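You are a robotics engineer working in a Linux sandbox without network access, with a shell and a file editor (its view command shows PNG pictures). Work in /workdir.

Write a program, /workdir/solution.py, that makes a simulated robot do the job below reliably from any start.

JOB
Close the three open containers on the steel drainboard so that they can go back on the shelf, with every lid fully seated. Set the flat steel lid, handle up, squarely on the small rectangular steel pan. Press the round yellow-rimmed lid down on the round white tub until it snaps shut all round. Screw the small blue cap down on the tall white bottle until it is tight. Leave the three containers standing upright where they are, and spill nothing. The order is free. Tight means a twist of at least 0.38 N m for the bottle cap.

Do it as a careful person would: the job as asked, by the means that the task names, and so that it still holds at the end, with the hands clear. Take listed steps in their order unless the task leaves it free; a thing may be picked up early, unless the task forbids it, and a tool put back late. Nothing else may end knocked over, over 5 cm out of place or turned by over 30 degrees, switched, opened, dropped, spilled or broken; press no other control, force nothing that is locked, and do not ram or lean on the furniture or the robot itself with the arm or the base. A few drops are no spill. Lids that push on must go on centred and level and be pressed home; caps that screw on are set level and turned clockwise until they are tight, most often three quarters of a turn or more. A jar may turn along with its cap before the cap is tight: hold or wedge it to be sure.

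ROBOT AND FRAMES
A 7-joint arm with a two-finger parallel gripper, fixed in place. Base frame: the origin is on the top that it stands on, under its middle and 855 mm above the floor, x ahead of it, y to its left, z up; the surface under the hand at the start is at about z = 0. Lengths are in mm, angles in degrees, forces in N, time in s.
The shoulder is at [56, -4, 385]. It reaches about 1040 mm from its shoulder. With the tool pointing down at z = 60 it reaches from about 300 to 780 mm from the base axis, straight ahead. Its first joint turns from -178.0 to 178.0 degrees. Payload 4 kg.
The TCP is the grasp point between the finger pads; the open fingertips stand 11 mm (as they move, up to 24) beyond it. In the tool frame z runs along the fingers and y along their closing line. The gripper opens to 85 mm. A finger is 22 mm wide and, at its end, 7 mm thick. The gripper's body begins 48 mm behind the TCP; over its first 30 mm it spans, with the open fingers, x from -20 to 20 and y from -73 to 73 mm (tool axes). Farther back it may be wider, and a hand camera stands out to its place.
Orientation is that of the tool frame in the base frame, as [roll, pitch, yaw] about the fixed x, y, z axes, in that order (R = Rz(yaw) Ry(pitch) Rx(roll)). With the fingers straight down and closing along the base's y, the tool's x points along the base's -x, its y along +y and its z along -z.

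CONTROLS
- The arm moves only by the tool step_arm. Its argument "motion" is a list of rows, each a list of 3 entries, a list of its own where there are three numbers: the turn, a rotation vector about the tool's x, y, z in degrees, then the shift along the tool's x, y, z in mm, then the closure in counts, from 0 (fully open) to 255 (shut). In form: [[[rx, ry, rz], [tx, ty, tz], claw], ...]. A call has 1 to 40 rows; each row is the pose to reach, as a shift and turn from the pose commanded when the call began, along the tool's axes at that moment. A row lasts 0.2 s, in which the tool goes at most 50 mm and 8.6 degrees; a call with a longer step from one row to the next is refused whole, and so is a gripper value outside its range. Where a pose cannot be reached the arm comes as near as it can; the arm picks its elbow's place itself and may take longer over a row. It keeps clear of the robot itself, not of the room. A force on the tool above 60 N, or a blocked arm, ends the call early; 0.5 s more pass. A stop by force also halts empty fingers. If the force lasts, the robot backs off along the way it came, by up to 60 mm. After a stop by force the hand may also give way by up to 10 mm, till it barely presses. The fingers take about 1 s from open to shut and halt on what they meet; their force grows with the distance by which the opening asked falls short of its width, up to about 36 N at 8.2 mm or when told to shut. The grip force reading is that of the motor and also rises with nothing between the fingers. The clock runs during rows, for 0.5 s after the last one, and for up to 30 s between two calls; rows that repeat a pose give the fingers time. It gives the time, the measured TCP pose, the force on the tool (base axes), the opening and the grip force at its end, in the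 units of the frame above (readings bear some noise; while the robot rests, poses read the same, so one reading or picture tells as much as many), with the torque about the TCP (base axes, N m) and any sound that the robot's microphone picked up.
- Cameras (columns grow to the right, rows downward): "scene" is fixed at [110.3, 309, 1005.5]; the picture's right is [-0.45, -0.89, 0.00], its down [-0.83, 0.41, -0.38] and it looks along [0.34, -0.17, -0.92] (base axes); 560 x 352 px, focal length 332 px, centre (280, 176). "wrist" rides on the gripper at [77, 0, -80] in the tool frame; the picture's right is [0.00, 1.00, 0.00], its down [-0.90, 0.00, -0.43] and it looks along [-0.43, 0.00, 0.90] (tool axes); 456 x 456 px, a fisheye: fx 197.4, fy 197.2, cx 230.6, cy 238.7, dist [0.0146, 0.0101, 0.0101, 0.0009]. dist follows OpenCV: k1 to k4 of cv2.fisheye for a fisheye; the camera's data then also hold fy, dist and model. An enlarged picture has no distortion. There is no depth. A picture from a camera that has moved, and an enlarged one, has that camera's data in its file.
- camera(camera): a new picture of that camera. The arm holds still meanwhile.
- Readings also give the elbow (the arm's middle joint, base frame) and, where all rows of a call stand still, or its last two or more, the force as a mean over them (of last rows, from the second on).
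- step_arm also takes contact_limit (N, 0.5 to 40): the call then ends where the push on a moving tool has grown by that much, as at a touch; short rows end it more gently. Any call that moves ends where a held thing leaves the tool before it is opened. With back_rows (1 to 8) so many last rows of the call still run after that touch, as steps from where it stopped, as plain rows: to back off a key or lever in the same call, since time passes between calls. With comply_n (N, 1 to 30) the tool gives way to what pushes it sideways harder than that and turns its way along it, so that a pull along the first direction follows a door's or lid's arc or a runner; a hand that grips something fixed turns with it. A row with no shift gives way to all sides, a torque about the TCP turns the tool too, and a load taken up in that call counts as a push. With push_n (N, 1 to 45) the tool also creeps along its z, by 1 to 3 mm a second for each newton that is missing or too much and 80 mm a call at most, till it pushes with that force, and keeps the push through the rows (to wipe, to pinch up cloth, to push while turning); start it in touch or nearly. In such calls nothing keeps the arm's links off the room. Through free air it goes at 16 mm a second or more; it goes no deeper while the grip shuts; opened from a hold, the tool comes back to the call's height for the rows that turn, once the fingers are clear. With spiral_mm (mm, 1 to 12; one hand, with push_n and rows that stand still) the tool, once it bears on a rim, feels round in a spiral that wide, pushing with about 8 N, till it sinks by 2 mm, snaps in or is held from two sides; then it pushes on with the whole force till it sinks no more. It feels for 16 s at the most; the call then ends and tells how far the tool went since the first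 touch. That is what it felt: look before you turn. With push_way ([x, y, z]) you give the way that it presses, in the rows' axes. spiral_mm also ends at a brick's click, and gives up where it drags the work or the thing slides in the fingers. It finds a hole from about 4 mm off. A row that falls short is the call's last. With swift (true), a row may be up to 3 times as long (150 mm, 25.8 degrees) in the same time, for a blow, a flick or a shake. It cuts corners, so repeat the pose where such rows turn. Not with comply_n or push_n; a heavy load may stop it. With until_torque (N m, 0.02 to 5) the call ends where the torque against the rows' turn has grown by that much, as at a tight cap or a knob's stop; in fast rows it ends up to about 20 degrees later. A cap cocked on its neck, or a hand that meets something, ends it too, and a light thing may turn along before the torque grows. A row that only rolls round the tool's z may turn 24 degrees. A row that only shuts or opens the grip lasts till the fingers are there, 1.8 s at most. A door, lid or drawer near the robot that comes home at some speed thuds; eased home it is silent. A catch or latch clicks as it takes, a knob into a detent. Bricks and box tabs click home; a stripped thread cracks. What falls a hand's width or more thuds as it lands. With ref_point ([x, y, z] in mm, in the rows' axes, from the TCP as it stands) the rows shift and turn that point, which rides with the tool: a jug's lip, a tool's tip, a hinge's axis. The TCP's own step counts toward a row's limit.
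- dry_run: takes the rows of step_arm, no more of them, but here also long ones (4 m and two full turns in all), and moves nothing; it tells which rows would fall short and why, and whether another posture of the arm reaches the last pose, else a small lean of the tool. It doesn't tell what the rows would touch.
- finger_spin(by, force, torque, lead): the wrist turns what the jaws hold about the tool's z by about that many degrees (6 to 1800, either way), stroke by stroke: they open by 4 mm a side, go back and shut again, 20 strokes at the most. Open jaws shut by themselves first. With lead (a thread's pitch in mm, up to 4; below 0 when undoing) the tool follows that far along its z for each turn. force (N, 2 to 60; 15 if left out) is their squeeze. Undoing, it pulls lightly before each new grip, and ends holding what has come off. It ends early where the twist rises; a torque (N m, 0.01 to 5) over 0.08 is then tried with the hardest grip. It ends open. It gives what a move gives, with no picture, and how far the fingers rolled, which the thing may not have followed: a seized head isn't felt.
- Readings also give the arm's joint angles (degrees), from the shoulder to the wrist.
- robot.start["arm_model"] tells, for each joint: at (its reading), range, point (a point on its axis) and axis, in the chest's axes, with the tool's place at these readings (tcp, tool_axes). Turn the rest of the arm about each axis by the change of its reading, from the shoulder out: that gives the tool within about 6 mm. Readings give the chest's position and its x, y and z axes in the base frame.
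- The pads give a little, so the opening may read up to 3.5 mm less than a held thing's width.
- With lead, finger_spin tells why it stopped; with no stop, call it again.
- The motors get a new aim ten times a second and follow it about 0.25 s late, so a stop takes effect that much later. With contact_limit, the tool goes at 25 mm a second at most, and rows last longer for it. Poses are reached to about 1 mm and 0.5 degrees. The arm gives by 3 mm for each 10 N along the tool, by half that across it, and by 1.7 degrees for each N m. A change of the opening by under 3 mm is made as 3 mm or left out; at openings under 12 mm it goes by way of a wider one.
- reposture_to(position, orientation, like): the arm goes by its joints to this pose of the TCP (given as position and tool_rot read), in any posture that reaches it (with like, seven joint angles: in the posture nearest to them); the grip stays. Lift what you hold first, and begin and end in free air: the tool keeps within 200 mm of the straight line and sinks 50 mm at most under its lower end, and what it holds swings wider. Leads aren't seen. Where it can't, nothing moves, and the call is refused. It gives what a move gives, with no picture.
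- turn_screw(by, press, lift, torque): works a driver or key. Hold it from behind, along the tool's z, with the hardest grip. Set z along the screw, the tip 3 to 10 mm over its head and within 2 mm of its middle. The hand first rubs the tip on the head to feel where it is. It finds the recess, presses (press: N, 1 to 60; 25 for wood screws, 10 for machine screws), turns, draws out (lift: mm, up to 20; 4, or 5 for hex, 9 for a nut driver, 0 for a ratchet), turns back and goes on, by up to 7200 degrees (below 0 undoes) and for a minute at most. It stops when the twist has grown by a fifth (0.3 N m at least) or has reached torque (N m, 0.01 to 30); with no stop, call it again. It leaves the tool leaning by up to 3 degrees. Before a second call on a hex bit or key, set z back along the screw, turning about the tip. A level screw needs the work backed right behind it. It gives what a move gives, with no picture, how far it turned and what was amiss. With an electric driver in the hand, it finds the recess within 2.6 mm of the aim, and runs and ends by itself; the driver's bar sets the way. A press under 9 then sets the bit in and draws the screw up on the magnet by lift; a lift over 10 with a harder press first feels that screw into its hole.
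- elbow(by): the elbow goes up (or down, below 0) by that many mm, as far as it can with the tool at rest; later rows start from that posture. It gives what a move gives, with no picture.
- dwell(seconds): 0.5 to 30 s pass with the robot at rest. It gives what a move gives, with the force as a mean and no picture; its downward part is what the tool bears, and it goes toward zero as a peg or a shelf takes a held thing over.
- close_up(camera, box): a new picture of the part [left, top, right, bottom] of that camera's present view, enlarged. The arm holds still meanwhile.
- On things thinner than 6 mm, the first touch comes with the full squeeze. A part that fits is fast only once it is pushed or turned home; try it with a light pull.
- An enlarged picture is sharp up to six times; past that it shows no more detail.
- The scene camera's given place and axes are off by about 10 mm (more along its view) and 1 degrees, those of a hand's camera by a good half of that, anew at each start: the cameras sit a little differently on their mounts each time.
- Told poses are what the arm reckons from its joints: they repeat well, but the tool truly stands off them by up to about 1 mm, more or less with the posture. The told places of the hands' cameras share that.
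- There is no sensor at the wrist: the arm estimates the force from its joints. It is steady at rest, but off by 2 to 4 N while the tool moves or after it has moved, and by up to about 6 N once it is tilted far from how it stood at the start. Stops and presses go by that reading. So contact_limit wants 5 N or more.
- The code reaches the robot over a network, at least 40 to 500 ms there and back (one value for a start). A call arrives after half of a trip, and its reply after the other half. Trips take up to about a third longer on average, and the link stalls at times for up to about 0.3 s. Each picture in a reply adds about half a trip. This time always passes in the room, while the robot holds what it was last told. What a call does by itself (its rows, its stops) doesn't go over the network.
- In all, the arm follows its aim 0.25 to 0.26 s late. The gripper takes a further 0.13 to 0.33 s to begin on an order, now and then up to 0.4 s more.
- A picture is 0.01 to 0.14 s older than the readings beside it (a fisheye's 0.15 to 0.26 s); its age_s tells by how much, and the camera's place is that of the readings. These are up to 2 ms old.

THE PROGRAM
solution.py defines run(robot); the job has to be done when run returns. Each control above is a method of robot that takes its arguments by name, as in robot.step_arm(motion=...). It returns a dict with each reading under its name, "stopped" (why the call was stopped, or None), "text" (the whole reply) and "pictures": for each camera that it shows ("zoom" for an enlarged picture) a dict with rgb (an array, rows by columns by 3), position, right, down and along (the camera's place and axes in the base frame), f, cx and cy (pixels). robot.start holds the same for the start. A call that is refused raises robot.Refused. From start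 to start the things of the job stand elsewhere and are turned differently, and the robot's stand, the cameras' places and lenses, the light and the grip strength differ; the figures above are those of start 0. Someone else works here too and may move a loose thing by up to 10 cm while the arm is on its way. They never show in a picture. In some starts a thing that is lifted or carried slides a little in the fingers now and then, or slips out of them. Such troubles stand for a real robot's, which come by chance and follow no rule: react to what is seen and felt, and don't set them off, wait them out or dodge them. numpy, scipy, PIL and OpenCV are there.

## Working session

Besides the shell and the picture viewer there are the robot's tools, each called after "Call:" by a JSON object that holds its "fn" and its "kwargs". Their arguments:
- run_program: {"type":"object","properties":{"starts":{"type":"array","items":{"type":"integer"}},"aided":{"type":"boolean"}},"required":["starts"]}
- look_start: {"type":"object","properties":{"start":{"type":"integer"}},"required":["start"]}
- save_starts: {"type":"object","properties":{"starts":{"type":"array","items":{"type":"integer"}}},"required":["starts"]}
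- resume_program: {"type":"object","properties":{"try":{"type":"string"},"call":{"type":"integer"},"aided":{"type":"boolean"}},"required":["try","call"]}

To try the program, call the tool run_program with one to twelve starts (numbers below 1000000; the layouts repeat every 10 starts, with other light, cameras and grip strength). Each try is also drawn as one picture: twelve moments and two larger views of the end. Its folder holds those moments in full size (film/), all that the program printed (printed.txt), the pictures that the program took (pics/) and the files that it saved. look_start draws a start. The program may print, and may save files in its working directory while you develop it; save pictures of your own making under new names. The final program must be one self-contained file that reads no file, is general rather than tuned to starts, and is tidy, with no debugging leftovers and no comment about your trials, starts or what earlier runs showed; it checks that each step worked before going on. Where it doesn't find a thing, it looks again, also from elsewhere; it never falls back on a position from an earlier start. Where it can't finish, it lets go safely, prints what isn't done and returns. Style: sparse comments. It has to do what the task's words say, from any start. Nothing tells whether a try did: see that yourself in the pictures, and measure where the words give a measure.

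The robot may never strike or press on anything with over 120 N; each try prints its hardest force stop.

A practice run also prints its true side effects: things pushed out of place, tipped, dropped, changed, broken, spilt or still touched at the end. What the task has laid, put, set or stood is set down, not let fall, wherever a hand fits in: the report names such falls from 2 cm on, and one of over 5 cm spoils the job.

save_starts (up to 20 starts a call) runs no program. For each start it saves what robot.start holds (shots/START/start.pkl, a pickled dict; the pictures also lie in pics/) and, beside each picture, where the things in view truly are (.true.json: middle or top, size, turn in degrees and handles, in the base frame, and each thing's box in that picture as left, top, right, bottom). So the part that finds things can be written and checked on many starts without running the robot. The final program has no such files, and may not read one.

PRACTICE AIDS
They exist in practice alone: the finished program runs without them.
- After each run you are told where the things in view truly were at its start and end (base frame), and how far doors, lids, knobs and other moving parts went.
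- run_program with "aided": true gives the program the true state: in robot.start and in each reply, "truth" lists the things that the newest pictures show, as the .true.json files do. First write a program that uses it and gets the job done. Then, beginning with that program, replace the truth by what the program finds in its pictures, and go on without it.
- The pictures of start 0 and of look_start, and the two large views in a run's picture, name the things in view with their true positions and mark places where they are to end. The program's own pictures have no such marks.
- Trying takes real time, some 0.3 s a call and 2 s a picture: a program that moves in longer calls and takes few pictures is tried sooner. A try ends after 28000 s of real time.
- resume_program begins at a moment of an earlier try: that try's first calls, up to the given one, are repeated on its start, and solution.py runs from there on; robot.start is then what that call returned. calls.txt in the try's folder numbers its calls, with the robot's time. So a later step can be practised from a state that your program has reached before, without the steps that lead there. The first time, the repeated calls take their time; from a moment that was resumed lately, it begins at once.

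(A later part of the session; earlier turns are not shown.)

```bash
cd /workdir && ls && wc -l src/* dev/*.py
```

```text
dev
pics
runs
shots
solution.py
src
start0
   60 src/10_head.py
   60 src/20_kin.py
  194 src/30_view.py
   71 src/40_space.py
  148 src/50_arm.py
   65 src/60_eyes.py
   71 dev/base.py
   25 dev/c1.py
   20 dev/d1.py
   21 dev/d2.py
   16 dev/d3.py
   24 dev/d4.py
   19 dev/e1.py
   35 dev/e10.py
   28 dev/e2.py
   22 dev/e3.py
   25 dev/e4.py
   12 dev/e5.py
   31 dev/e6.py
   21 dev/e7.py
   22 dev/e8.py
   23 dev/e9.py
   34 dev/kin.py
    1 dev/layouts.py
   31 dev/lib.py
   11 dev/mont.py
   21 dev/r1.py
   22 dev/r2.py
   19 dev/r3.py
   54 dev/s1.py
    1 dev/startblob.py
   24 dev/top.py
 1231 total
```

```bash
cd /workdir && cat src/10_head.py src/20_kin.py src/30_view.py
```

```text
"""Closes the steel pan, the soda tub and the detergent bottle on the drainboard."""
import cv2
import numpy as np
from scipy.ndimage import gaussian_filter1d
from scipy.optimize import least_squares
from scipy.signal import fftconvolve
from scipy.spatial.transform import Rotation

# Sizes of the things (mm): radius or half sides, and the height of the top.
CAP_R, CAP_H = 22.5, 18.0
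LID_R, LID_H = 59.0, 9.5
TUB_R, TUB_H = 55.0, 107.0
BOTTLE_R, NECK_R, BOTTLE_H = 40.0, 20.0, 238.0
PAN_HALF, PAN_H = (88.0, 81.0), 65.0
PLATE_HALF, PLATE_H, HANDLE_H = (87.0, 80.0), 3.5, 35.0
SINK_LENGTH, SINK_WIDTH, SINK_DIVIDER = 698.0, 425.0, 30.0

UP = np.array([0.0, 0.0, 1.0])


class Trouble(Exception):
    """A step did not work out."""


def turn(axis, degrees):
    return Rotation.from_euler(axis, degrees, degrees=True).as_matrix()


def heading(degrees):
    return turn("z", degrees)[:, 0]


def bearing(v):
    return float(np.degrees(np.arctan2(v[1], v[0])))


def wrap(degrees, period=360.0):
    return (degrees + period / 2) % period - period / 2


def at(xy, z):
    return np.array([xy[0], xy[1], z], float)


def apart(a, b):
    return float(np.hypot(a[0] - b[0], a[1] - b[1]))


def downward(yaw):
    """Fingers down; the hand camera lies opposite to the heading yaw."""
    return turn("z", yaw) @ np.diag([-1.0, 1.0, -1.0])


def sideways(yaw, side, pitch=0.0):
    """Fingers along the heading yaw, one above the other; side is the sign of the tool's y."""
    frame = turn("z", yaw) @ turn("y", pitch)
    y, z = side * frame[:, 2], frame[:, 0]
    return np.column_stack([np.cross(y, z), y, z])


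class Kinematics:
    """The arm's geometry, for many postures at once."""

    def __init__(self, start):
        model = start["arm_model"]
        chest, origin = np.array(start["chest axes"]).T, np.array(start["chest position"])
        self.rest, self.limits = np.array(model["at"]), np.array(model["range"])
        self.points = np.array(model["point"]) @ chest.T + origin
        axes = np.array(model["axis"]) @ chest.T
        self.axes = axes / np.linalg.norm(axes, axis=1, keepdims=True)
        self.tcp = chest @ model["tcp"] + origin
        self.tool = Rotation.from_matrix(chest @ np.array(model["tool_axes"]).T).as_matrix()

    def forward(self, joints):
        rot, shift = np.tile(np.eye(3), (len(joints), 1, 1)), np.zeros((len(joints), 3))
        points, axes = [], []
        for point, axis, angle in zip(self.points, self.axes, np.radians(joints - self.rest).T):
            points.append(rot @ point + shift)
            axes.append(rot @ axis)
            cross, angle = np.cross(np.eye(3), axis), angle[:, None, None]
            rot = rot @ (np.eye(3) + np.sin(angle) * cross + (1 - np.cos(angle)) * (cross @ cross))
            shift = points[-1] - rot @ point
        return rot @ self.tcp + shift, rot @ self.tool, np.stack(points, 1), np.stack(axes, 1)

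    def inverse(self, joints, position, rotation, rounds):
        """Least joint change to the poses; also tells which were reached."""
        for _ in range(rounds):
            tcp, tool, points, axes = self.forward(joints)
            twist = Rotation.from_matrix(rotation @ tool.transpose(0, 2, 1)).as_rotvec()
            error = np.hstack([(position - tcp) / 300, twist])
            jac = np.concatenate([np.cross(axes, tcp[:, None] - points) / 300, axes], 2)
            step = jac @ np.linalg.solve(jac.transpose(0, 2, 1) @ jac + 1e-3 * np.eye(6), error[..., None])
            step = np.degrees(step[..., 0])
            step *= 25 / np.maximum(25, np.abs(step).max(1, keepdims=True))
            joints = np.clip(joints + step, *self.limits.T)
        return joints, np.linalg.norm(error, axis=1) < 0.01

    def leeway(self, joints):
        return np.minimum(joints - self.limits[:, 0], self.limits[:, 1] - joints).min(1)

    def balls(self, joints, hand):
        """Centres and radii of balls that cover the arm; the hand's come last."""
        tcp, tool, points, _ = self.forward(joints)
        shoulder, elbow, wrist = points[:, 1], points[:, 3], points[:, 5]
        links = [shoulder + (elbow - shoulder) * k for k in np.linspace(0, 1, 7)]
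        links += [elbow + (wrist - elbow) * k for k in np.linspace(1 / 6, 1, 6)]
        centres = np.concatenate([np.stack(links, 1), tcp[:, None] + hand[:, :3] @ tool.transpose(0, 2, 1)], 1)
        return centres, np.r_[[58] * 7, [50] * 6, hand[:, 3]], tool


def hand_balls(width):
    """Rows of x, y, z and radius in the tool frame: wrist, cameras, then fingers."""
    balls = [(0, 0, -250, 48), (0, 0, -190, 48), (0, 0, -135, 44), (0, 0, -90, 42),
             (55, 25, -175, 30), (55, -25, -175, 30), (55, 0, -120, 28), (77, 0, -92, 28)]
    tip = 24.5 - 13.5 * (width / 85) ** 2.5
    for y, z, radius in ((42 + width / 8, -62, 22), (20 + 0.42 * width, tip - 50, 18), (4 + width / 2, tip - 14, 13)):
        balls += [(0, y, z, radius), (0, -y, z, radius)]
    return np.array(balls, float)


def brightness(rgb):
    return np.log(rgb.mean(-1) + 12)


def yellowness(rgb):
    return (np.minimum(rgb[..., 0], rgb[..., 1]) - rgb[..., 2]) / (rgb.mean(-1) + 60) * 2


def blueness(rgb):
    return (rgb[..., 2] - rgb[..., 0]) / (rgb.mean(-1) + 60) * 2


class View:
    """A picture with its camera."""

    def __init__(self, picture):
        self.picture = picture
        self.rgb = picture["rgb"].astype(np.float32)
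        self.fisheye = picture.get("model") == "fisheye"
        self.focal = np.array([picture["f"], picture.get("fy", picture["f"])])
        self.centre = np.array([picture["cx"], picture["cy"]]) - 0.5
        self.visible = np.ones(self.rgb.shape[:2], np.float32)
        self.mount(np.zeros(6))

    def mount(self, error):
        """Corrects the camera's told place by a shift (mm) and a turn (degrees) in its own axes."""
        told = np.array([self.picture[key] for key in ("right", "down", "along")], float).T
        self.place = self.picture["position"] + told @ error[:3]
        self.axes = told @ Rotation.from_rotvec(error[3:], degrees=True).as_matrix()
        return self

    def bend(self, angle):
        return angle * np.polyval([*self.picture["dist"][::-1], 1], angle ** 2)

    def project(self, points):
        local = (points - self.place) @ self.axes
        off = np.hypot(local[..., 0], local[..., 1]) + 1e-9
        if self.fisheye:
            scale = self.bend(np.arctan2(off, local[..., 2])) / off
        else:
            scale = 1 / np.maximum(local[..., 2], 1e-3)
        return self.centre + self.focal * local[..., :2] * scale[..., None]

    def rays(self, pixels):
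        flat = (pixels - self.centre) / self.focal
        off = np.hypot(flat[..., 0], flat[..., 1])[..., None] + 1e-9
        table = np.linspace(0, 1.6, 400)
        angle = np.interp(off, self.bend(table), table) if self.fisheye else np.arctan(off)
        return np.concatenate([flat / off * np.sin(angle), np.cos(angle)], -1) @ self.axes.T

    def cast(self, pixels, z):
        rays = self.rays(pixels)
        return self.place + rays * ((z - self.place[2]) / rays[..., 2])[..., None]

    def hide(self, centres, radii):
        """Masks what these balls cover, and the fisheye's dark border."""
        rows, columns = self.visible.shape
        rays = self.rays(np.dstack(np.meshgrid(np.arange(columns), np.arange(rows))))
        if self.fisheye:
            self.visible[rays @ self.axes[:, 2] < 0.47] = 0
        for offset, radius in zip(centres - self.place, radii):
            if offset @ offset > (radius + 15) ** 2:
                self.visible[rays @ offset > np.sqrt(offset @ offset - radius ** 2)] = 0
        return self

    def sample(self, points):
        """Colours at a grid of points, and which of them can be seen."""
        pixels = np.clip(self.project(points), -9, 9999).astype(np.float32)
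        return (cv2.remap(self.rgb, pixels, None, cv2.INTER_LINEAR, borderMode=cv2.BORDER_REPLICATE),
                cv2.remap(self.visible, pixels, None, cv2.INTER_NEAREST))


class Outline:
    """A level edge of a thing. Points and normals are complex numbers in the thing's own frame.

    The tone rises along the normals; an outline that is not signed may show either way round.
    """

    def __init__(self, points, normals, z, tone=brightness, signed=True, weight=1.0):
        self.points, self.normals, self.z = points, normals, z
        self.tone, self.signed, self.weight = tone, signed, weight


def circle(radius, z, rises=-1, **more):
    around = np.exp(2j * np.pi * np.arange(120) / 120)
    return Outline(radius * around, rises * around, z, **more)


def lines(ends, z, **more):
    """Straight edges whose tone rises to their left."""
    points = [np.linspace(a, b, int(abs(b - a) / 3) + 2) for a, b in ends]
    normals = [np.full(len(row), 1j * (b - a) / abs(b - a)) for row, (a, b) in zip(points, ends)]
    return Outline(np.concatenate(points), np.concatenate(normals), z, **more)


def oblong(half, z, corner=0.0, rises=-1, **more):
    x, y = half
    ends = [(complex(x, corner - y), complex(x, y - corner)), (complex(x - corner, y), complex(corner - x, y))]
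    return lines([(sign * a, sign * b)[::-rises] for a, b in ends for sign in (1, -1)], z, **more)


def edge_field(views, grid, outline):
    """Edge directions in the outline's plane, as complex numbers averaged over the views."""
    points = np.dstack([grid.real, grid.imag, np.full(grid.shape, outline.z)])
    total, seen = 0, 0.5
    for view in views:
        rgb, visible = view.sample(points)
        down, across = np.gradient(cv2.GaussianBlur(outline.tone(rgb), (0, 0), 1.0))
        slope, visible = across + 1j * down, cv2.erode(visible, np.ones((5, 5)))
        size = np.abs(slope) + 1e-9
        total = total + visible * (slope / size) ** (1 if outline.signed else 2) * size / (size + 0.04)
        seen = seen + visible
    return total / seen


def match(views, outlines, middle, reach, step, angles=(0.0,), bonus=None):
    """The best (x, y, angle) of the outlines within reach of the middle, and its score."""
    pad = int(max(np.abs(outline.points).max() for outline in outlines) / step) + 2
    ticks = np.arange(-int(reach / step) - pad, int(reach / step) + pad + 1) * step
    grid = complex(*middle[:2]) + ticks[None] + 1j * ticks[:, None]
    fields = [edge_field(views, grid, outline) for outline in outlines]
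    places = grid[pad:-pad, pad:-pad]
    extra = 0 if bonus is None else bonus(places)
    best = (-np.inf, None)
    for angle in angles:
        spin, score = np.exp(1j * np.radians(angle)), 0
        for outline, field in zip(outlines, fields):
            kernel = np.zeros((2 * pad + 1, 2 * pad + 1), complex)
            cells = pad + pad * 1j - outline.points * spin / step
            normals = np.conj(outline.normals * spin) ** (1 if outline.signed else 2)
            np.add.at(kernel, (np.rint(cells.imag).astype(int), np.rint(cells.real).astype(int)), normals)
            score = score + fftconvolve(field, kernel, "valid").real * outline.weight / len(cells)
        score = score / sum(outline.weight for outline in outlines) + extra
        if score.max() > best[0]:
            place = places.flat[score.argmax()]
            best = (score.max(), np.array([place.real, place.imag, angle]))
    return best[1], best[0]


def trace(view, outline, pose, reach):
    """Pixels of the clearest edge within reach of the outline's points, where there is one."""
    spin = np.exp(1j * np.radians(pose[2]))
    points, normals = complex(*pose[:2]) + outline.points * spin, outline.normals * spin
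    offsets = np.arange(-reach - 2, reach + 2, 0.2)
    grid = points[:, None] + normals[:, None] * offsets
    rgb, visible = view.sample(np.dstack([grid.real, grid.imag, np.full(grid.shape, outline.z)]))
    slope = gaussian_filter1d(outline.tone(rgb), 3, axis=1, order=1)[:, 10:-10] * 5
    slope = slope if outline.signed else np.abs(slope)
    edge = points + normals * offsets[10 + slope.argmax(1)]
    edge = edge[visible.all(1) & (slope.max(1) > max(0.03, 0.25 * np.percentile(slope.max(1), 75)))]
    return view.project(np.column_stack([edge.real, edge.imag, np.full(len(edge), outline.z)]))


def pale_body(views, profile, places):
    """How well a white body with these (radius, height) pairs, top first, shows at each place."""
    def tones(view, spots, z):
        rgb, visible = view.sample(np.dstack([spots.real, spots.imag, np.full(spots.shape, z)]))
        return np.where(blueness(rgb) > 0.9, 190, rgb.min(-1)) + 12, visible

    flanks, seen, core = 0, 0.3 * len(profile), 0
    for radius, z in profile:
        for view in views:
            across = 1j * np.exp(1j * np.angle(places - complex(*view.place[:2])))
            offsets = (5 - radius, radius - 5, -radius - 6, radius + 6)
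            tone, visible = map(np.array, zip(*(tones(view, places + across * offset, z) for offset in offsets)))
            flanks = flanks + visible.min(0) * np.tanh(np.log(tone[:2].min(0) / tone[2:]) / 0.3).mean(0)
            seen = seen + visible.min(0)
    for radius, z in profile[:3]:
        tone, visible = map(np.array, zip(*(tones(view, places, z) for view in views)))
        darkest = np.where(visible > 0, tone, 255).min(0) * np.minimum(visible.sum(0) / min(3, len(views)), 1)
        size = int(1.4 * radius / abs(places[0, 1] - places[0, 0])) | 1
        core = core + cv2.blur(np.float32(darkest), (size, size)) / 255 / 3
    return flanks / seen + core


def offsets_from(outline, pose, points):
    """How far the points lie off the outline, along its normals."""
    local = (points[:, 0] + 1j * points[:, 1] - complex(*pose[:2])) * np.exp(-1j * np.radians(pose[2]))
    nearest = np.abs(local[:, None] - outline.points).argmin(1)
    return ((local - outline.points[nearest]) * np.conj(outline.normals[nearest])).real


def fit(view, outlines, pose, reach=2.5):
    """Refines a pose; also gives the share of the outlines that was found in place."""
    edges = [view.cast(trace(view, outline, pose, reach), outline.z) for outline in outlines]

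    def misses(guess):
        return np.concatenate([offsets_from(*pair) for pair in zip(outlines, [guess] * len(edges), edges)]
                              + [(guess - pose) * 0.03])

    result = least_squares(misses, pose, loss="cauchy", f_scale=0.7)
    return result.x, (np.abs(result.fun[:-3]) < 1.2).sum() / sum(len(outline.points) for outline in outlines)
```

```bash
cd /workdir && cat src/40_space.py src/50_arm.py src/60_eyes.py
```

```text
# The fixed surroundings as boxes (low corner, high corner) in the room frame: its origin is the
# basin's back corner at the drainboard, x points to the back wall and y away from the basin.
FAR = 3000
FURNITURE = np.array([
    [(-FAR, 0, -FAR), (FAR, FAR, 0)],                                # drainboard
    [(-FAR, -FAR, -FAR), (FAR, -SINK_WIDTH, 0)],                     # divider and beyond
    [(-FAR, -FAR, -FAR), (-SINK_LENGTH, FAR, 30)],                   # front rim
    [(-FAR, -FAR, -FAR), (FAR, FAR, -200)],                          # floor of the basin
    [(-30, -FAR, -FAR), (FAR, FAR, 12)],                             # back ledge with the hose
    [(42, -FAR, -FAR), (FAR, FAR, 175)],                             # back upstand
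    [(70, -FAR, -FAR), (FAR, FAR, 215)],
    [(99, -FAR, -FAR), (FAR, FAR, FAR)],                             # wall
    [(-FAR, 726, -FAR), (FAR, FAR, 215)],                            # side upstand
    [(-208, -FAR, 720), (FAR, FAR, FAR)],                            # shelf
    [(-150, 600, 650), (FAR, 700, FAR)],                             # its bracket
    [(-30, 600, 580), (FAR, 700, FAR)],
    [(-165, -400, -FAR), (FAR, -100, 260)],                          # taps and spout
], float)
STAND = np.array([(-110, -190, -FAR), (120, 200, 100)], float)
STAND_POSTS = [(-55, 155, 45, FAR), (60, 0, 55, 330)]
WANTED_GAP = 45.0


def box_gaps(points, boxes):
    outside = np.maximum(boxes[:, 0] - points[..., None, :], points[..., None, :] - boxes[:, 1])
    return np.linalg.norm(np.maximum(outside, 0), axis=-1) + np.minimum(outside.max(-1), 0)


def post_gaps(points, posts):
    """Distances to upright cylinders given as rows of x, y, radius and top."""
    posts = np.array(posts, float)
    aside = np.linalg.norm(points[..., None, :2] - posts[:, :2], axis=-1) - posts[:, 2]
    above = points[..., None, 2] - posts[:, 3]
    return np.hypot(np.maximum(aside, 0), np.maximum(above, 0)) + np.minimum(np.maximum(aside, above), 0)


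class Space:
    """Where the room and the loose things are; poses are (x, y, angle)."""

    def __init__(self):
        self.room = None
        self.things = []

    def to_room(self, points):
        return (points - at(self.room, 0)) @ turn("z", self.room[2])

    def to_base(self, points):
        return np.asarray(points) @ turn("z", self.room[2]).T + at(self.room, 0)

    def posts(self, skip=()):
        rows = [(*thing.pose[:2], radius, top + thing.foot) for thing in self.things
                if thing.pose is not None and thing not in skip for radius, top in thing.bulk]
        return rows or [(0, 0, 0, 0)]

    def gaps(self, centres, radii, skip):
        """Clearances of the arm's balls from everything, one row for each posture."""
        size, outer = radii[:, None], centres[:, 7:]
        parts = [box_gaps(self.to_room(centres), FURNITURE) - size,
                 post_gaps(centres, self.posts(skip) + STAND_POSTS[:1]) - size,
                 post_gaps(outer, STAND_POSTS[1:]) - size[7:],
                 box_gaps(outer, STAND[None]) - size[7:],
                 np.linalg.norm(centres[:, 13:, None] - centres[:, None, :6], axis=-1) - size[13:] - radii[:6]]
        return np.hstack([part.reshape(len(centres), -1) for part in parts])


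class Thing:
    def __init__(self, name, outlines, bulk, angles=(0.0,)):
        self.name, self.outlines, self.bulk, self.angles = name, outlines, bulk, angles
        self.pose, self.foot = None, 0.0


def between(start, end, share):
    """Poses (positions, rotations) part of the way from start to end."""
    twist = Rotation.from_matrix(np.swapaxes(start[1], -1, -2) @ end[1]).as_rotvec()
    return start[0] + (end[0] - start[0]) * share, start[1] @ Rotation.from_rotvec(twist * share).as_matrix()


def steps(start, end, step, twist):
    angle = np.degrees(Rotation.from_matrix(np.swapaxes(start[1], -1, -2) @ end[1]).magnitude())
    return max(1, int(np.ceil(max(np.max(np.linalg.norm(end[0] - start[0], axis=-1)) / step, np.max(angle) / twist))))


class Arm:
    """Moves the hand and keeps the newest readings."""

    def __init__(self, robot, space):
        self.robot, self.space = robot, space
        self.kinematics = Kinematics(robot.start)
        self.random = np.random.default_rng(0)
        self.opening = 85.0
        self.load, self.level_axis = np.zeros((0, 4)), None
        self.read(robot.start)

    def read(self, reply):
        self.position = np.array(reply["position"], float)
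        self.rotation = turn("xyz", reply["tool_rot"])
        self.joints = np.array(reply["joint angles"], float)
        self.force = np.array(reply.get("mean force", reply["wrist_force"]), float)
        self.torque, self.width = np.array(reply["wrist_torque"], float), reply["width"]
        self.stopped, self.text = reply.get("stopped"), reply["text"]

    def move(self, position=None, rotation=None, opening=None, step=35.0, twist=8.0, hold=1, **options):
        """Goes straight to the pose; tells whether it was stopped on the way."""
        if opening is not None:
            self.opening = opening
        claw = int(round(255 * (1 - self.opening / 85)))
        goal = (self.position if position is None else position, self.rotation if rotation is None else rotation)
        while True:
            here = (self.position, self.rotation)
            count = steps(here, goal, step, twist)
            rows = []
            for k in ([*range(1, count + 1)] + [count] * hold)[:40]:
                place, frame = between(here, goal, k / count)
                rows.append([Rotation.from_matrix(here[1].T @ frame).as_rotvec(degrees=True).tolist(),
                             ((place - here[0]) @ here[1]).tolist(), claw])
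            self.read(self.robot.step_arm(motion=rows, **options))
            if self.stopped or count <= 40:
                return bool(self.stopped)
            if steps((self.position, self.rotation), goal, step, twist) >= count:
                raise Trouble("the arm gets no nearer to its aim")

    def go(self, position=None, rotation=None, opening=None, **options):
        """A move through free air that has to arrive."""
        for _ in range(3):
            if self.move(position, rotation, opening, **options):
                raise Trouble(f"the arm was stopped: {self.stopped}")
            miss = 0 if position is None else np.linalg.norm(self.position - position)
            if miss < 0.6:
                break
        if miss > 3:
            raise Trouble("the arm did not reach its aim")

    def crowding(self, joints, skip, hand):
        """A cost for being near to things, and the least clearance."""
        centres, radii, tool = self.kinematics.balls(joints, hand)
        gaps = self.space.gaps(centres, radii, skip)
        cost = (np.maximum(WANTED_GAP - gaps, 0) ** 2).sum(1) / 100
        if self.level_axis is not None:
            cost += 60 * (1 - tool[:, 2] @ self.level_axis)
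        return cost, gaps.min(1)

    def plan(self, paths, bias=0.0, skip=(), opening=None):
        """Picks the best of some paths (lists of poses), and a posture to begin it in."""
        kinematics, tries = self.kinematics, max(24, 900 // len(paths))
        hand = hand_balls(self.opening if opening is None else opening)
        which = np.repeat(np.arange(len(paths)), tries)
        spread = np.resize([0] + [25, 60, 90] * (tries // 3), tries)[np.arange(len(which)) % tries, None]
        joints = np.clip(self.joints + spread * self.random.normal(size=(len(which), 7)), *kinematics.limits.T)
        legs = [tuple(np.array([path[k][part] for path in paths]) for part in (0, 1)) for k in range(len(paths[0]))]
        joints, usable = kinematics.inverse(joints, legs[0][0][which], legs[0][1][which], 30)
        first, worst = joints, np.zeros(len(which))
        cost = np.abs(joints - self.joints).sum(1) / 40 + (np.zeros(len(paths)) + bias)[which]
        for start, end in zip(legs[:1] + legs, legs):
            count = steps(start, end, 30, 15)
            for k in range(1, count + 1):
                which, joints, first, cost, worst = (a[usable] for a in (which, joints, first, cost, worst))
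                if not len(which):
                    raise Trouble("no room for the arm")
                positions, rotations = between(start, end, k / count)
                moved, usable = kinematics.inverse(joints, positions[which], rotations[which], 3)
                crowding, gap = self.crowding(moved, skip, hand)
                leeway = kinematics.leeway(moved)
                worst = np.maximum(worst, crowding + np.maximum(25 - leeway, 0) ** 2 / 15)
                cost += np.abs(moved - joints).sum(1) / 80
                usable &= (gap > -2) & (leeway > 3)
                joints = moved
        if not usable.any():
            raise Trouble("no room for the arm")
        best = np.argmin(np.where(usable, cost + worst, np.inf))
        return which[best], first[best]

    def route(self, goal):
        """Postures that lead clear of everything to the goal."""
        hand = np.vstack([hand_balls(self.opening), self.load])
        count = int(np.abs(goal - self.joints).max() / 15) + 3
        shares = np.linspace(0, 1, count, endpoint=False)[:, None]
        allowed = min(8, self.crowding(np.array([self.joints, goal]), (), hand)[1].min() - 3)
        best = mean = self.joints + (goal - self.joints) * np.array([[1 / 3], [2 / 3]])
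        spread = np.full((2, 7), 3 + np.abs(goal - self.joints).max() / 5)
        for attempt in range(24):
            vias = np.clip(mean + spread * self.random.normal(size=(60, 2, 7)), *self.kinematics.limits.T)
            vias[0] = best
            knots = np.concatenate([np.tile(self.joints, (60, 1, 1)), vias, np.tile(goal, (60, 1, 1))], 1)
            legs = np.diff(knots, axis=1)
            postures = knots[:, :3, None] + legs[:, :, None] * shares
            crowding, gap = (a.reshape(60, 3, count) for a in self.crowding(postures.reshape(-1, 7), (), hand))
            length = np.linalg.norm(legs, axis=2)
            order = np.argsort((length * (1 + crowding.mean(2) / 4)).sum(1) + 300 * (gap.min((1, 2)) < allowed))
            best, mean, spread = vias[order[0]], vias[order[:8]].mean(0), vias[order[:8]].std(0) + 2
            if gap[order[0]].min() >= allowed and (attempt >= 6 or crowding[order[0]].max() < 1):
                return knots[order[0]]
            if attempt % 8 == 7:
                spread += 30
        raise Trouble("no free way for the arm")

    def travel(self, paths, **options):
        """Goes to the first pose of the best path and returns that path's index."""
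        index, goal = self.plan(paths, **options)
        knots = self.route(goal)
        if np.abs(np.diff(knots, 2, axis=0)).max() < 1e-6:
            knots = knots[[0, -1]]
        for start, end in zip(knots, knots[1:]):
            count = int(np.abs(end - start).max() / 35) + 1
            for k in range(1, count + 1):
                self.reposture(start + (end - start) * k / count)
        self.go(*paths[index][0])
        return index

    def reposture(self, joints):
        position, rotation = (part[0] for part in self.kinematics.forward(joints[None])[:2])
        angles = Rotation.from_matrix(rotation).as_euler("xyz", degrees=True)
        try:
            self.read(self.robot.reposture_to(position=position.tolist(), orientation=angles.tolist(), like=joints.tolist()))
        except self.robot.Refused as refusal:
            raise Trouble(f"no way to that posture: {refusal}")
        if self.stopped:
            raise Trouble(f"the arm was stopped: {self.stopped}")


ROOM_OUTLINES = [
    lines([(-SINK_LENGTH, 0)], 0, weight=2),
    lines([(0, -SINK_WIDTH * 1j), (-SINK_WIDTH * 1j, -SINK_LENGTH - SINK_WIDTH * 1j),
           (-SINK_LENGTH - SINK_WIDTH * 1j, -SINK_LENGTH),
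           (-SINK_LENGTH - (SINK_WIDTH + SINK_DIVIDER) * 1j, -(SINK_WIDTH + SINK_DIVIDER) * 1j)], 0, weight=2),
    lines([(42 + 48j, 42 + 418j)], 125, tone=blueness),                                  # the poster
    lines([(32 + 48j, 52 + 48j), (52 + 418j, 32 + 418j)], 65, tone=blueness, weight=0.7),
    lines([(42 - 400j, 42 + 700j)], 145, signed=False),                                  # the upstands
    lines([(-SINK_LENGTH + 726j, 42 + 726j)], 210, signed=False),
]
STAND_BALLS = np.array([(x, y, 60, 85) for x in (-50, 60) for y in (-130, 0, 140)]
                       + [(60, 0, z, 60) for z in (150, 250, 330)]
                       + [(-55, 155, z, 40) for z in range(100, 900, 40)], float)


class Eyes:
    """Takes pictures and finds things in them."""

    def __init__(self, robot, arm):
        self.robot, self.arm, self.space = robot, arm, arm.space
        self.error = np.zeros(6)
        self.lens = robot.start["pictures"]["wrist"]
        self.offset = (self.lens["position"] - arm.position) @ arm.rotation
        self.axes = {key: self.lens[key] @ arm.rotation for key in ("right", "down", "along")}

    def on_hand(self, picture):
        """The picture as seen from where the hand is now."""
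        pose = {key: self.arm.rotation @ axis for key, axis in self.axes.items()}
        pose["position"] = self.arm.position + self.arm.rotation @ self.offset
        return View({**picture, **pose}).mount(self.error)

    def view(self, picture, camera, masked=True):
        view = self.on_hand(picture) if camera == "wrist" else View(picture)
        if masked:
            hand = np.vstack([hand_balls(self.arm.width), self.arm.load])
            centres, radii, _ = self.arm.kinematics.balls(self.arm.joints[None], hand)
            view.hide(centres[0], radii + 6).hide(STAND_BALLS[:, :3], STAND_BALLS[:, 3])
        return view

    def look(self, camera="wrist"):
        reply = self.robot.camera(camera=camera)
        self.arm.read(reply)
        return self.view(reply["pictures"][camera], camera)

    def close_up(self, point, radius, masked=True):
        """An enlarged picture of the ball around this point."""
        wide = self.on_hand(self.lens)
        half = wide.focal[0] * np.arctan(radius / np.linalg.norm(point - wide.place))
        middle = np.clip(wide.project(point), half, len(wide.rgb) - half)
        reply = self.robot.close_up(camera="wrist", box=[int(v) for v in (*(middle - half), *(middle + half))])
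        self.arm.read(reply)
        return self.view(reply["pictures"]["zoom"], "wrist", masked)

    def find_room(self, views):
        """A first estimate; the robot stands on the front part of the drainboard."""
        found = [match(views, ROOM_OUTLINES, turn("z", angle) @ (550, -350, 0), 360, 16, [angle])
                 for angle in range(-90, 91, 3)]
        self.space.room = max(found, key=lambda result: result[1])[0]
        self.refine_room(views)

    def refine_room(self, views):
        room = self.space.room
        self.space.room = match(views, ROOM_OUTLINES, room, 60, 5, room[2] + np.arange(-4, 4.1, 0.5))[0]
```

```bash
cd /workdir && cat dev/lib.py dev/s1.py dev/c1.py dev/d1.py dev/d4.py
```

```text
import glob, pickle, json, time, sys
from PIL import Image
for _f in sorted(glob.glob('/workdir/src/*.py')):
    exec(compile(open(_f).read(), _f, 'exec'))
def loadpic(f):
    p = json.load(open(f.replace('.png', '.json')))
    for k in ('position','right','down','along','dist'):
        if k in p: p[k] = np.array(p[k], float)
    p['rgb'] = np.array(Image.open(f).convert('RGB')); return p
def shot(s): return pickle.load(open(f'/workdir/shots/{s}/start.pkl', 'rb'))
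def shot_truth(s):
    T = {}
    for c in ('wrist', 'scene'):
        for t in json.load(open(f'/workdir/shots/{s}/pics/000_{c}.true.json'))['things']: T[t['name']] = t
    return T
FR = {l: (-648, 146, 0) for l in range(7)}; FR[1] = (-648, 196, 0); FR[7] = (-598, 146, 0); FR[8] = (-598, 146, -45); FR[9] = (-598, 196, -45)
def true_room(s):
    x, y, a = FR[s % 10]; o = turn('z', a) @ [-x, -y, 0]; return np.array([o[0], o[1], a])
np.set_printoptions(precision=2, suppress=True, linewidth=170)
DATA = sorted([f for f in glob.glob('/workdir/runs/019_*/log.pkl') + glob.glob('/workdir/runs/020_*/log.pkl') if '019_start6/' not in f], key=lambda f: int(f.split('start')[1].split('/')[0]))
def load(f):
    d = pickle.load(open(f, 'rb')); s = int(f.split('start')[1].split('/')[0])
    class R: start = dict(d['start'], pictures=dict(wrist=d['log'][0]['pic']))
    arm = Arm(R, Space()); eyes = Eyes(R, arm)
    try: eyes.error = pickle.load(open('/workdir/dev/cal.pkl', 'rb'))[s]
    except Exception: pass
    L = {e['tag']: e for e in d['log']}
    def view(tag, masked=True):
        e = L[tag]; arm.joints, arm.width, arm.position, arm.rotation = e['joints'], e['width'], e['position'], e['rotation']
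        return eyes.view(e['pic'], 'scene' if tag.endswith('scene') else 'wrist', masked)
    return s, L, view, eyes
import pickle, time
NAMES = dict(cap='bottle cap', lid='lid', bottle='pot detergent bottle', tub='soda crystals tub', pan='sixth size steel pan', plate='steel pan lid')
def run(robot):
    space = Space(); arm = Arm(robot, space); eyes = Eyes(robot, arm)
    T = dict(cap=Thing('cap', [], [(23, 18)]), lid=Thing('lid', [], [(59, 10)]), bottle=Thing('bottle', [], [(42, 205), (24, 242)]),
             tub=Thing('tub', [], [(60, 112)]), pan=Thing('pan', [], [(112, 68)]), plate=Thing('plate', [], [(40, 36)]))
    space.things = list(T.values())
    log = []
    def note(r, tag, key):
        for t in r['truth']:
            for k, n in NAMES.items():
                if t['name'] == n: T[k].pose = np.array([*t['centre'][:2], t['yaw']])
        log.append(dict(tag=tag, pic=r['pictures'][key], truth={k: t.pose for k, t in T.items()}, joints=arm.joints, width=arm.width, position=arm.position, rotation=arm.rotation))
    cam, cu = robot.camera, robot.close_up
    tag = ['']
    class R:
        start = robot.start
        def camera(s, camera):
            r = cam(camera=camera); note(r, tag[0] + ' ' + camera, camera); return r
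        def close_up(s, **k):
            r = cu(**k); note(r, tag[0] + ' zoom', 'zoom'); return r
    eyes.robot = R()
    for k in ('wrist', 'scene'): note(robot.start, 'start ' + k, k)
    eyes.find_room([eyes.view(robot.start['pictures'][k], k) for k in ('wrist', 'scene')])
    print('room', space.room)
    def travel(paths, **k):
        t = time.time(); i = arm.travel(paths, **k); 0 and print(tag[0], i, arm.position, arm.joints, round(time.time() - t, 1), arm.text.split('\n')[0]); return i
    try:
        views = []
        for k, (x, y, z, yaw, lean) in enumerate([(-340, 520, 400, -20, 25), (-340, 290, 400, 0, 25), (-340, 60, 400, 20, 25), (-260, 130, 330, 90, 0), (-240, 370, 320, 90, 0), (-260, 590, 320, 90, 0)]):
            tag[0] = f'survey{k}'
            yaws = np.arange(-45, 46, 15)
            travel([[(space.to_base((x, y, z)), downward(space.room[2] + yaw + d) @ turn('y', -lean))] for d in yaws], bias=np.abs(yaws) / 4)
            views.append(eyes.look()); k in (0, 2, 5) and eyes.look('scene')
        eyes.refine_room(views); print('room', space.room)
        def above(name, top, heights, yaws, radius):
            t = T[name]; paths = []; bias = []
            for h in heights:
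                for a in yaws:
                    paths.append([(at(t.pose, top + h - 80) + 77 * heading(a), downward(a))]); bias.append(h / 15)
            i = travel(paths, bias=np.array(bias)); eyes.look()
            eyes.close_up(at(t.pose, top), radius)
            return yaws[i % len(yaws)]
        every = np.arange(0, 360, 15)
        if T['lid'].pose is None: T['lid'].pose = space.to_base((-250, 150, 0))
        if T['cap'].pose is None: T['cap'].pose = space.to_base((-368, 376, 0))
        tag[0] = 'cal0'; a = above('lid', 10, (400,), every, 90)
        for k, (d, hs) in enumerate([(0, (200, 260, 320, 380)), (120, (200, 260, 320, 380)), (240, (200, 260, 320, 380)), (200, (400,))]):
            tag[0] = f'cal{k + 1}'; above('lid', 10, hs, a + d + np.arange(-30, 31, 15), 80)
        for name, top, hs, rad in [('bottle', 238, (130, 160), 50), ('tub', 107, (200, 260), 80), ('pan', 65, (260, 320), 135), ('plate', 10, (260, 320, 380), 135), ('cap', 18, (190, 250, 350), 45)]:
            tag[0] = name; above(name, top, hs, every, rad)
    except Trouble as e:
        print('TROUBLE', tag, e)
    pickle.dump(dict(log=log, start={k: v for k, v in robot.start.items() if k != 'pictures'}), open('log.pkl', 'wb'))
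exec(open('dev/lib.py').read())
cal = {}; E = [[], []]
for f in DATA:
    s, L, view, eyes = load(f); eyes.error = np.zeros(6)
    line = f'{s}'
    for mode in (1,):
        V = []
        for k in range(5):
            e = L[f'cal{k} zoom']; pic = dict(e['pic'])
            if mode: pic['position'] = e['position'] + e['rotation'] @ (77.2, 0, -78.9)
            V.append(view(f'cal{k} zoom', False))
        tr = L['cal4 zoom']['truth']['lid']
        OO = [circle(58.2, 9.5, -1, tone=yellowness), circle(48.2, 9.5, 1, tone=yellowness)]
        px = []
        for v in V:
            p, sc = match([v], OO, tr, 40, 2); px.append([trace(v, O, p, 5) for O in OO])
        def res(x):
            r = [np.linalg.norm(v.mount(x[:6]).cast(p, 9.5)[:, :2] - x[6:8], axis=1) - R for v, pp in zip(V, px) for p, R in zip(pp, (58.2, 48.2))]
            return np.r_[np.concatenate(r) / 10, x[:3] / 6 * .3, x[3:6] / .6 * .3]
        r = least_squares(res, np.r_[np.zeros(6), tr[:2]], loss='soft_l1', f_scale=.1)
        line += f' | {r.x[:6]} {r.x[6:8] - tr[:2]} rms {(r.fun[:-6].std() * 10).round(2)}'
        E[mode].append([*(r.x[6:8] - tr[:2]), r.fun[:-6].std() * 10])
    cal[s] = r.x[:6]
print(np.sqrt((np.array(E[1]) ** 2).mean(0)))
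pickle.dump(cal, open('dev/cal.pkl', 'wb'))
exec(open('dev/lib.py').read())
O = dict(
 tub=([circle(55, 107)], (0,), [(55, 105), (54, 90), (53, 70), (51, 40), (49, 15)]),
 bottle=([circle(17, 238), circle(40, 170)], (0,), [(17, 222), (29, 195), (40, 170), (40, 140), (40, 110), (40, 80), (40, 50), (40, 20)]),
 pan=([oblong((88, 81), 65, 18, signed=False), oblong((77.5, 70.5), 65, 14, signed=False), oblong((77.5, 70.5), 65, 14, rises=1)], np.arange(0, 180, 6), None))
for f in DATA:
    s, L, view, eyes = load(f)
    if len(sys.argv) > 1: eyes.error = np.zeros(6)
    V = [view(f'survey{k} wrist') for k in range(6)]
    sp = Space(); sp.room = true_room(s); mid = sp.to_base((-290, 360, 0)); line = f'{s:2d}'
    for n, (o, ang, prof) in O.items():
        tr = L['survey5 wrist']['truth'][n]; memo = {}
        def on(p):
            if not memo:
                r = sp.to_room(np.dstack([p.real, p.imag, 0 * p.real])); memo[0] = -2. * ((r[..., 0] > 20) | (r[..., 1] < 0) | (r[..., 1] > 700) | (r[..., 0] < -680)) + (pale_body(V, prof, p) if prof else 0)
            return memo[0]
        p, sc = match(V, o, mid, 480, 5, ang, on)
        p2, sc2 = match(V, o, mid, 480, 5, ang, lambda q: on(q) - 2 * (np.abs(q - complex(*tr[:2])) < 50))
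        line += f' | {n} {apart(p, tr):3.0f} ' + (f'{wrap(p[2] - tr[2], 180):3.0f} ' if len(ang) > 1 else '') + f'{sc:.2f} {sc2:.2f} {apart(p2, tr):3.0f}'
    print(line, flush=True)
exec(open('dev/lib.py').read())
O = dict(
 bottle=[circle(16, 214, 1), circle(40, 172)], tub=[circle(55.2, 107)], cap=[circle(22.4, 18, tone=blueness)],
 pan=[oblong((88, 81), 65, 20, signed=False), oblong((77.5, 70.5), 65, 16, rises=1)],
 plate=[oblong((87, 80), 3.5, signed=False), lines([(-28 + 4j, 28 + 4j), (28 - 4j, -28 - 4j)], 31, weight=.3)])
rng = np.random.default_rng(1); E = {n: [] for n in O}
for f in DATA:
    s, L, view, eyes = load(f); line = f'{s:2d}'
    for n, o in O.items():
        v = view(n + ' zoom'); tr = L[n + ' zoom']['truth'][n]
        g = tr + [*rng.uniform(-12, 12, 2), rng.uniform(-4, 4)]
        ang = [0] if n in ('bottle', 'tub', 'cap') else [g[2] + a + b for a in np.arange(-9, 9.1, 1.5) for b in (0, 90)]
        p, sc = match([v], o, g, 30, 1.5, ang)
        q, share = fit(v, o, p)
        e = q - tr; e[2] = wrap(e[2], 180) * (len(ang) > 1); E[n].append(e)
        line += f' | {n} {e[0]:4.1f} {e[1]:4.1f} {e[2]:4.1f} {sc:.2f} {share:.2f}'
        wrong = []
        for m in O:
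            if m != n:
                v2 = view(m + ' zoom'); g2 = L[m + ' zoom']['truth'][m]
                if s < 8: p, sc = match([v2], o, g2, 30, 1.5, ang[::2]); wrong.append(fit(v2, o, p)[1])
        if wrong: line += f' ({max(wrong):.2f})'
    print(line, flush=True)
for n in E: print(n, np.mean(E[n], 0), np.std(E[n], 0))
```

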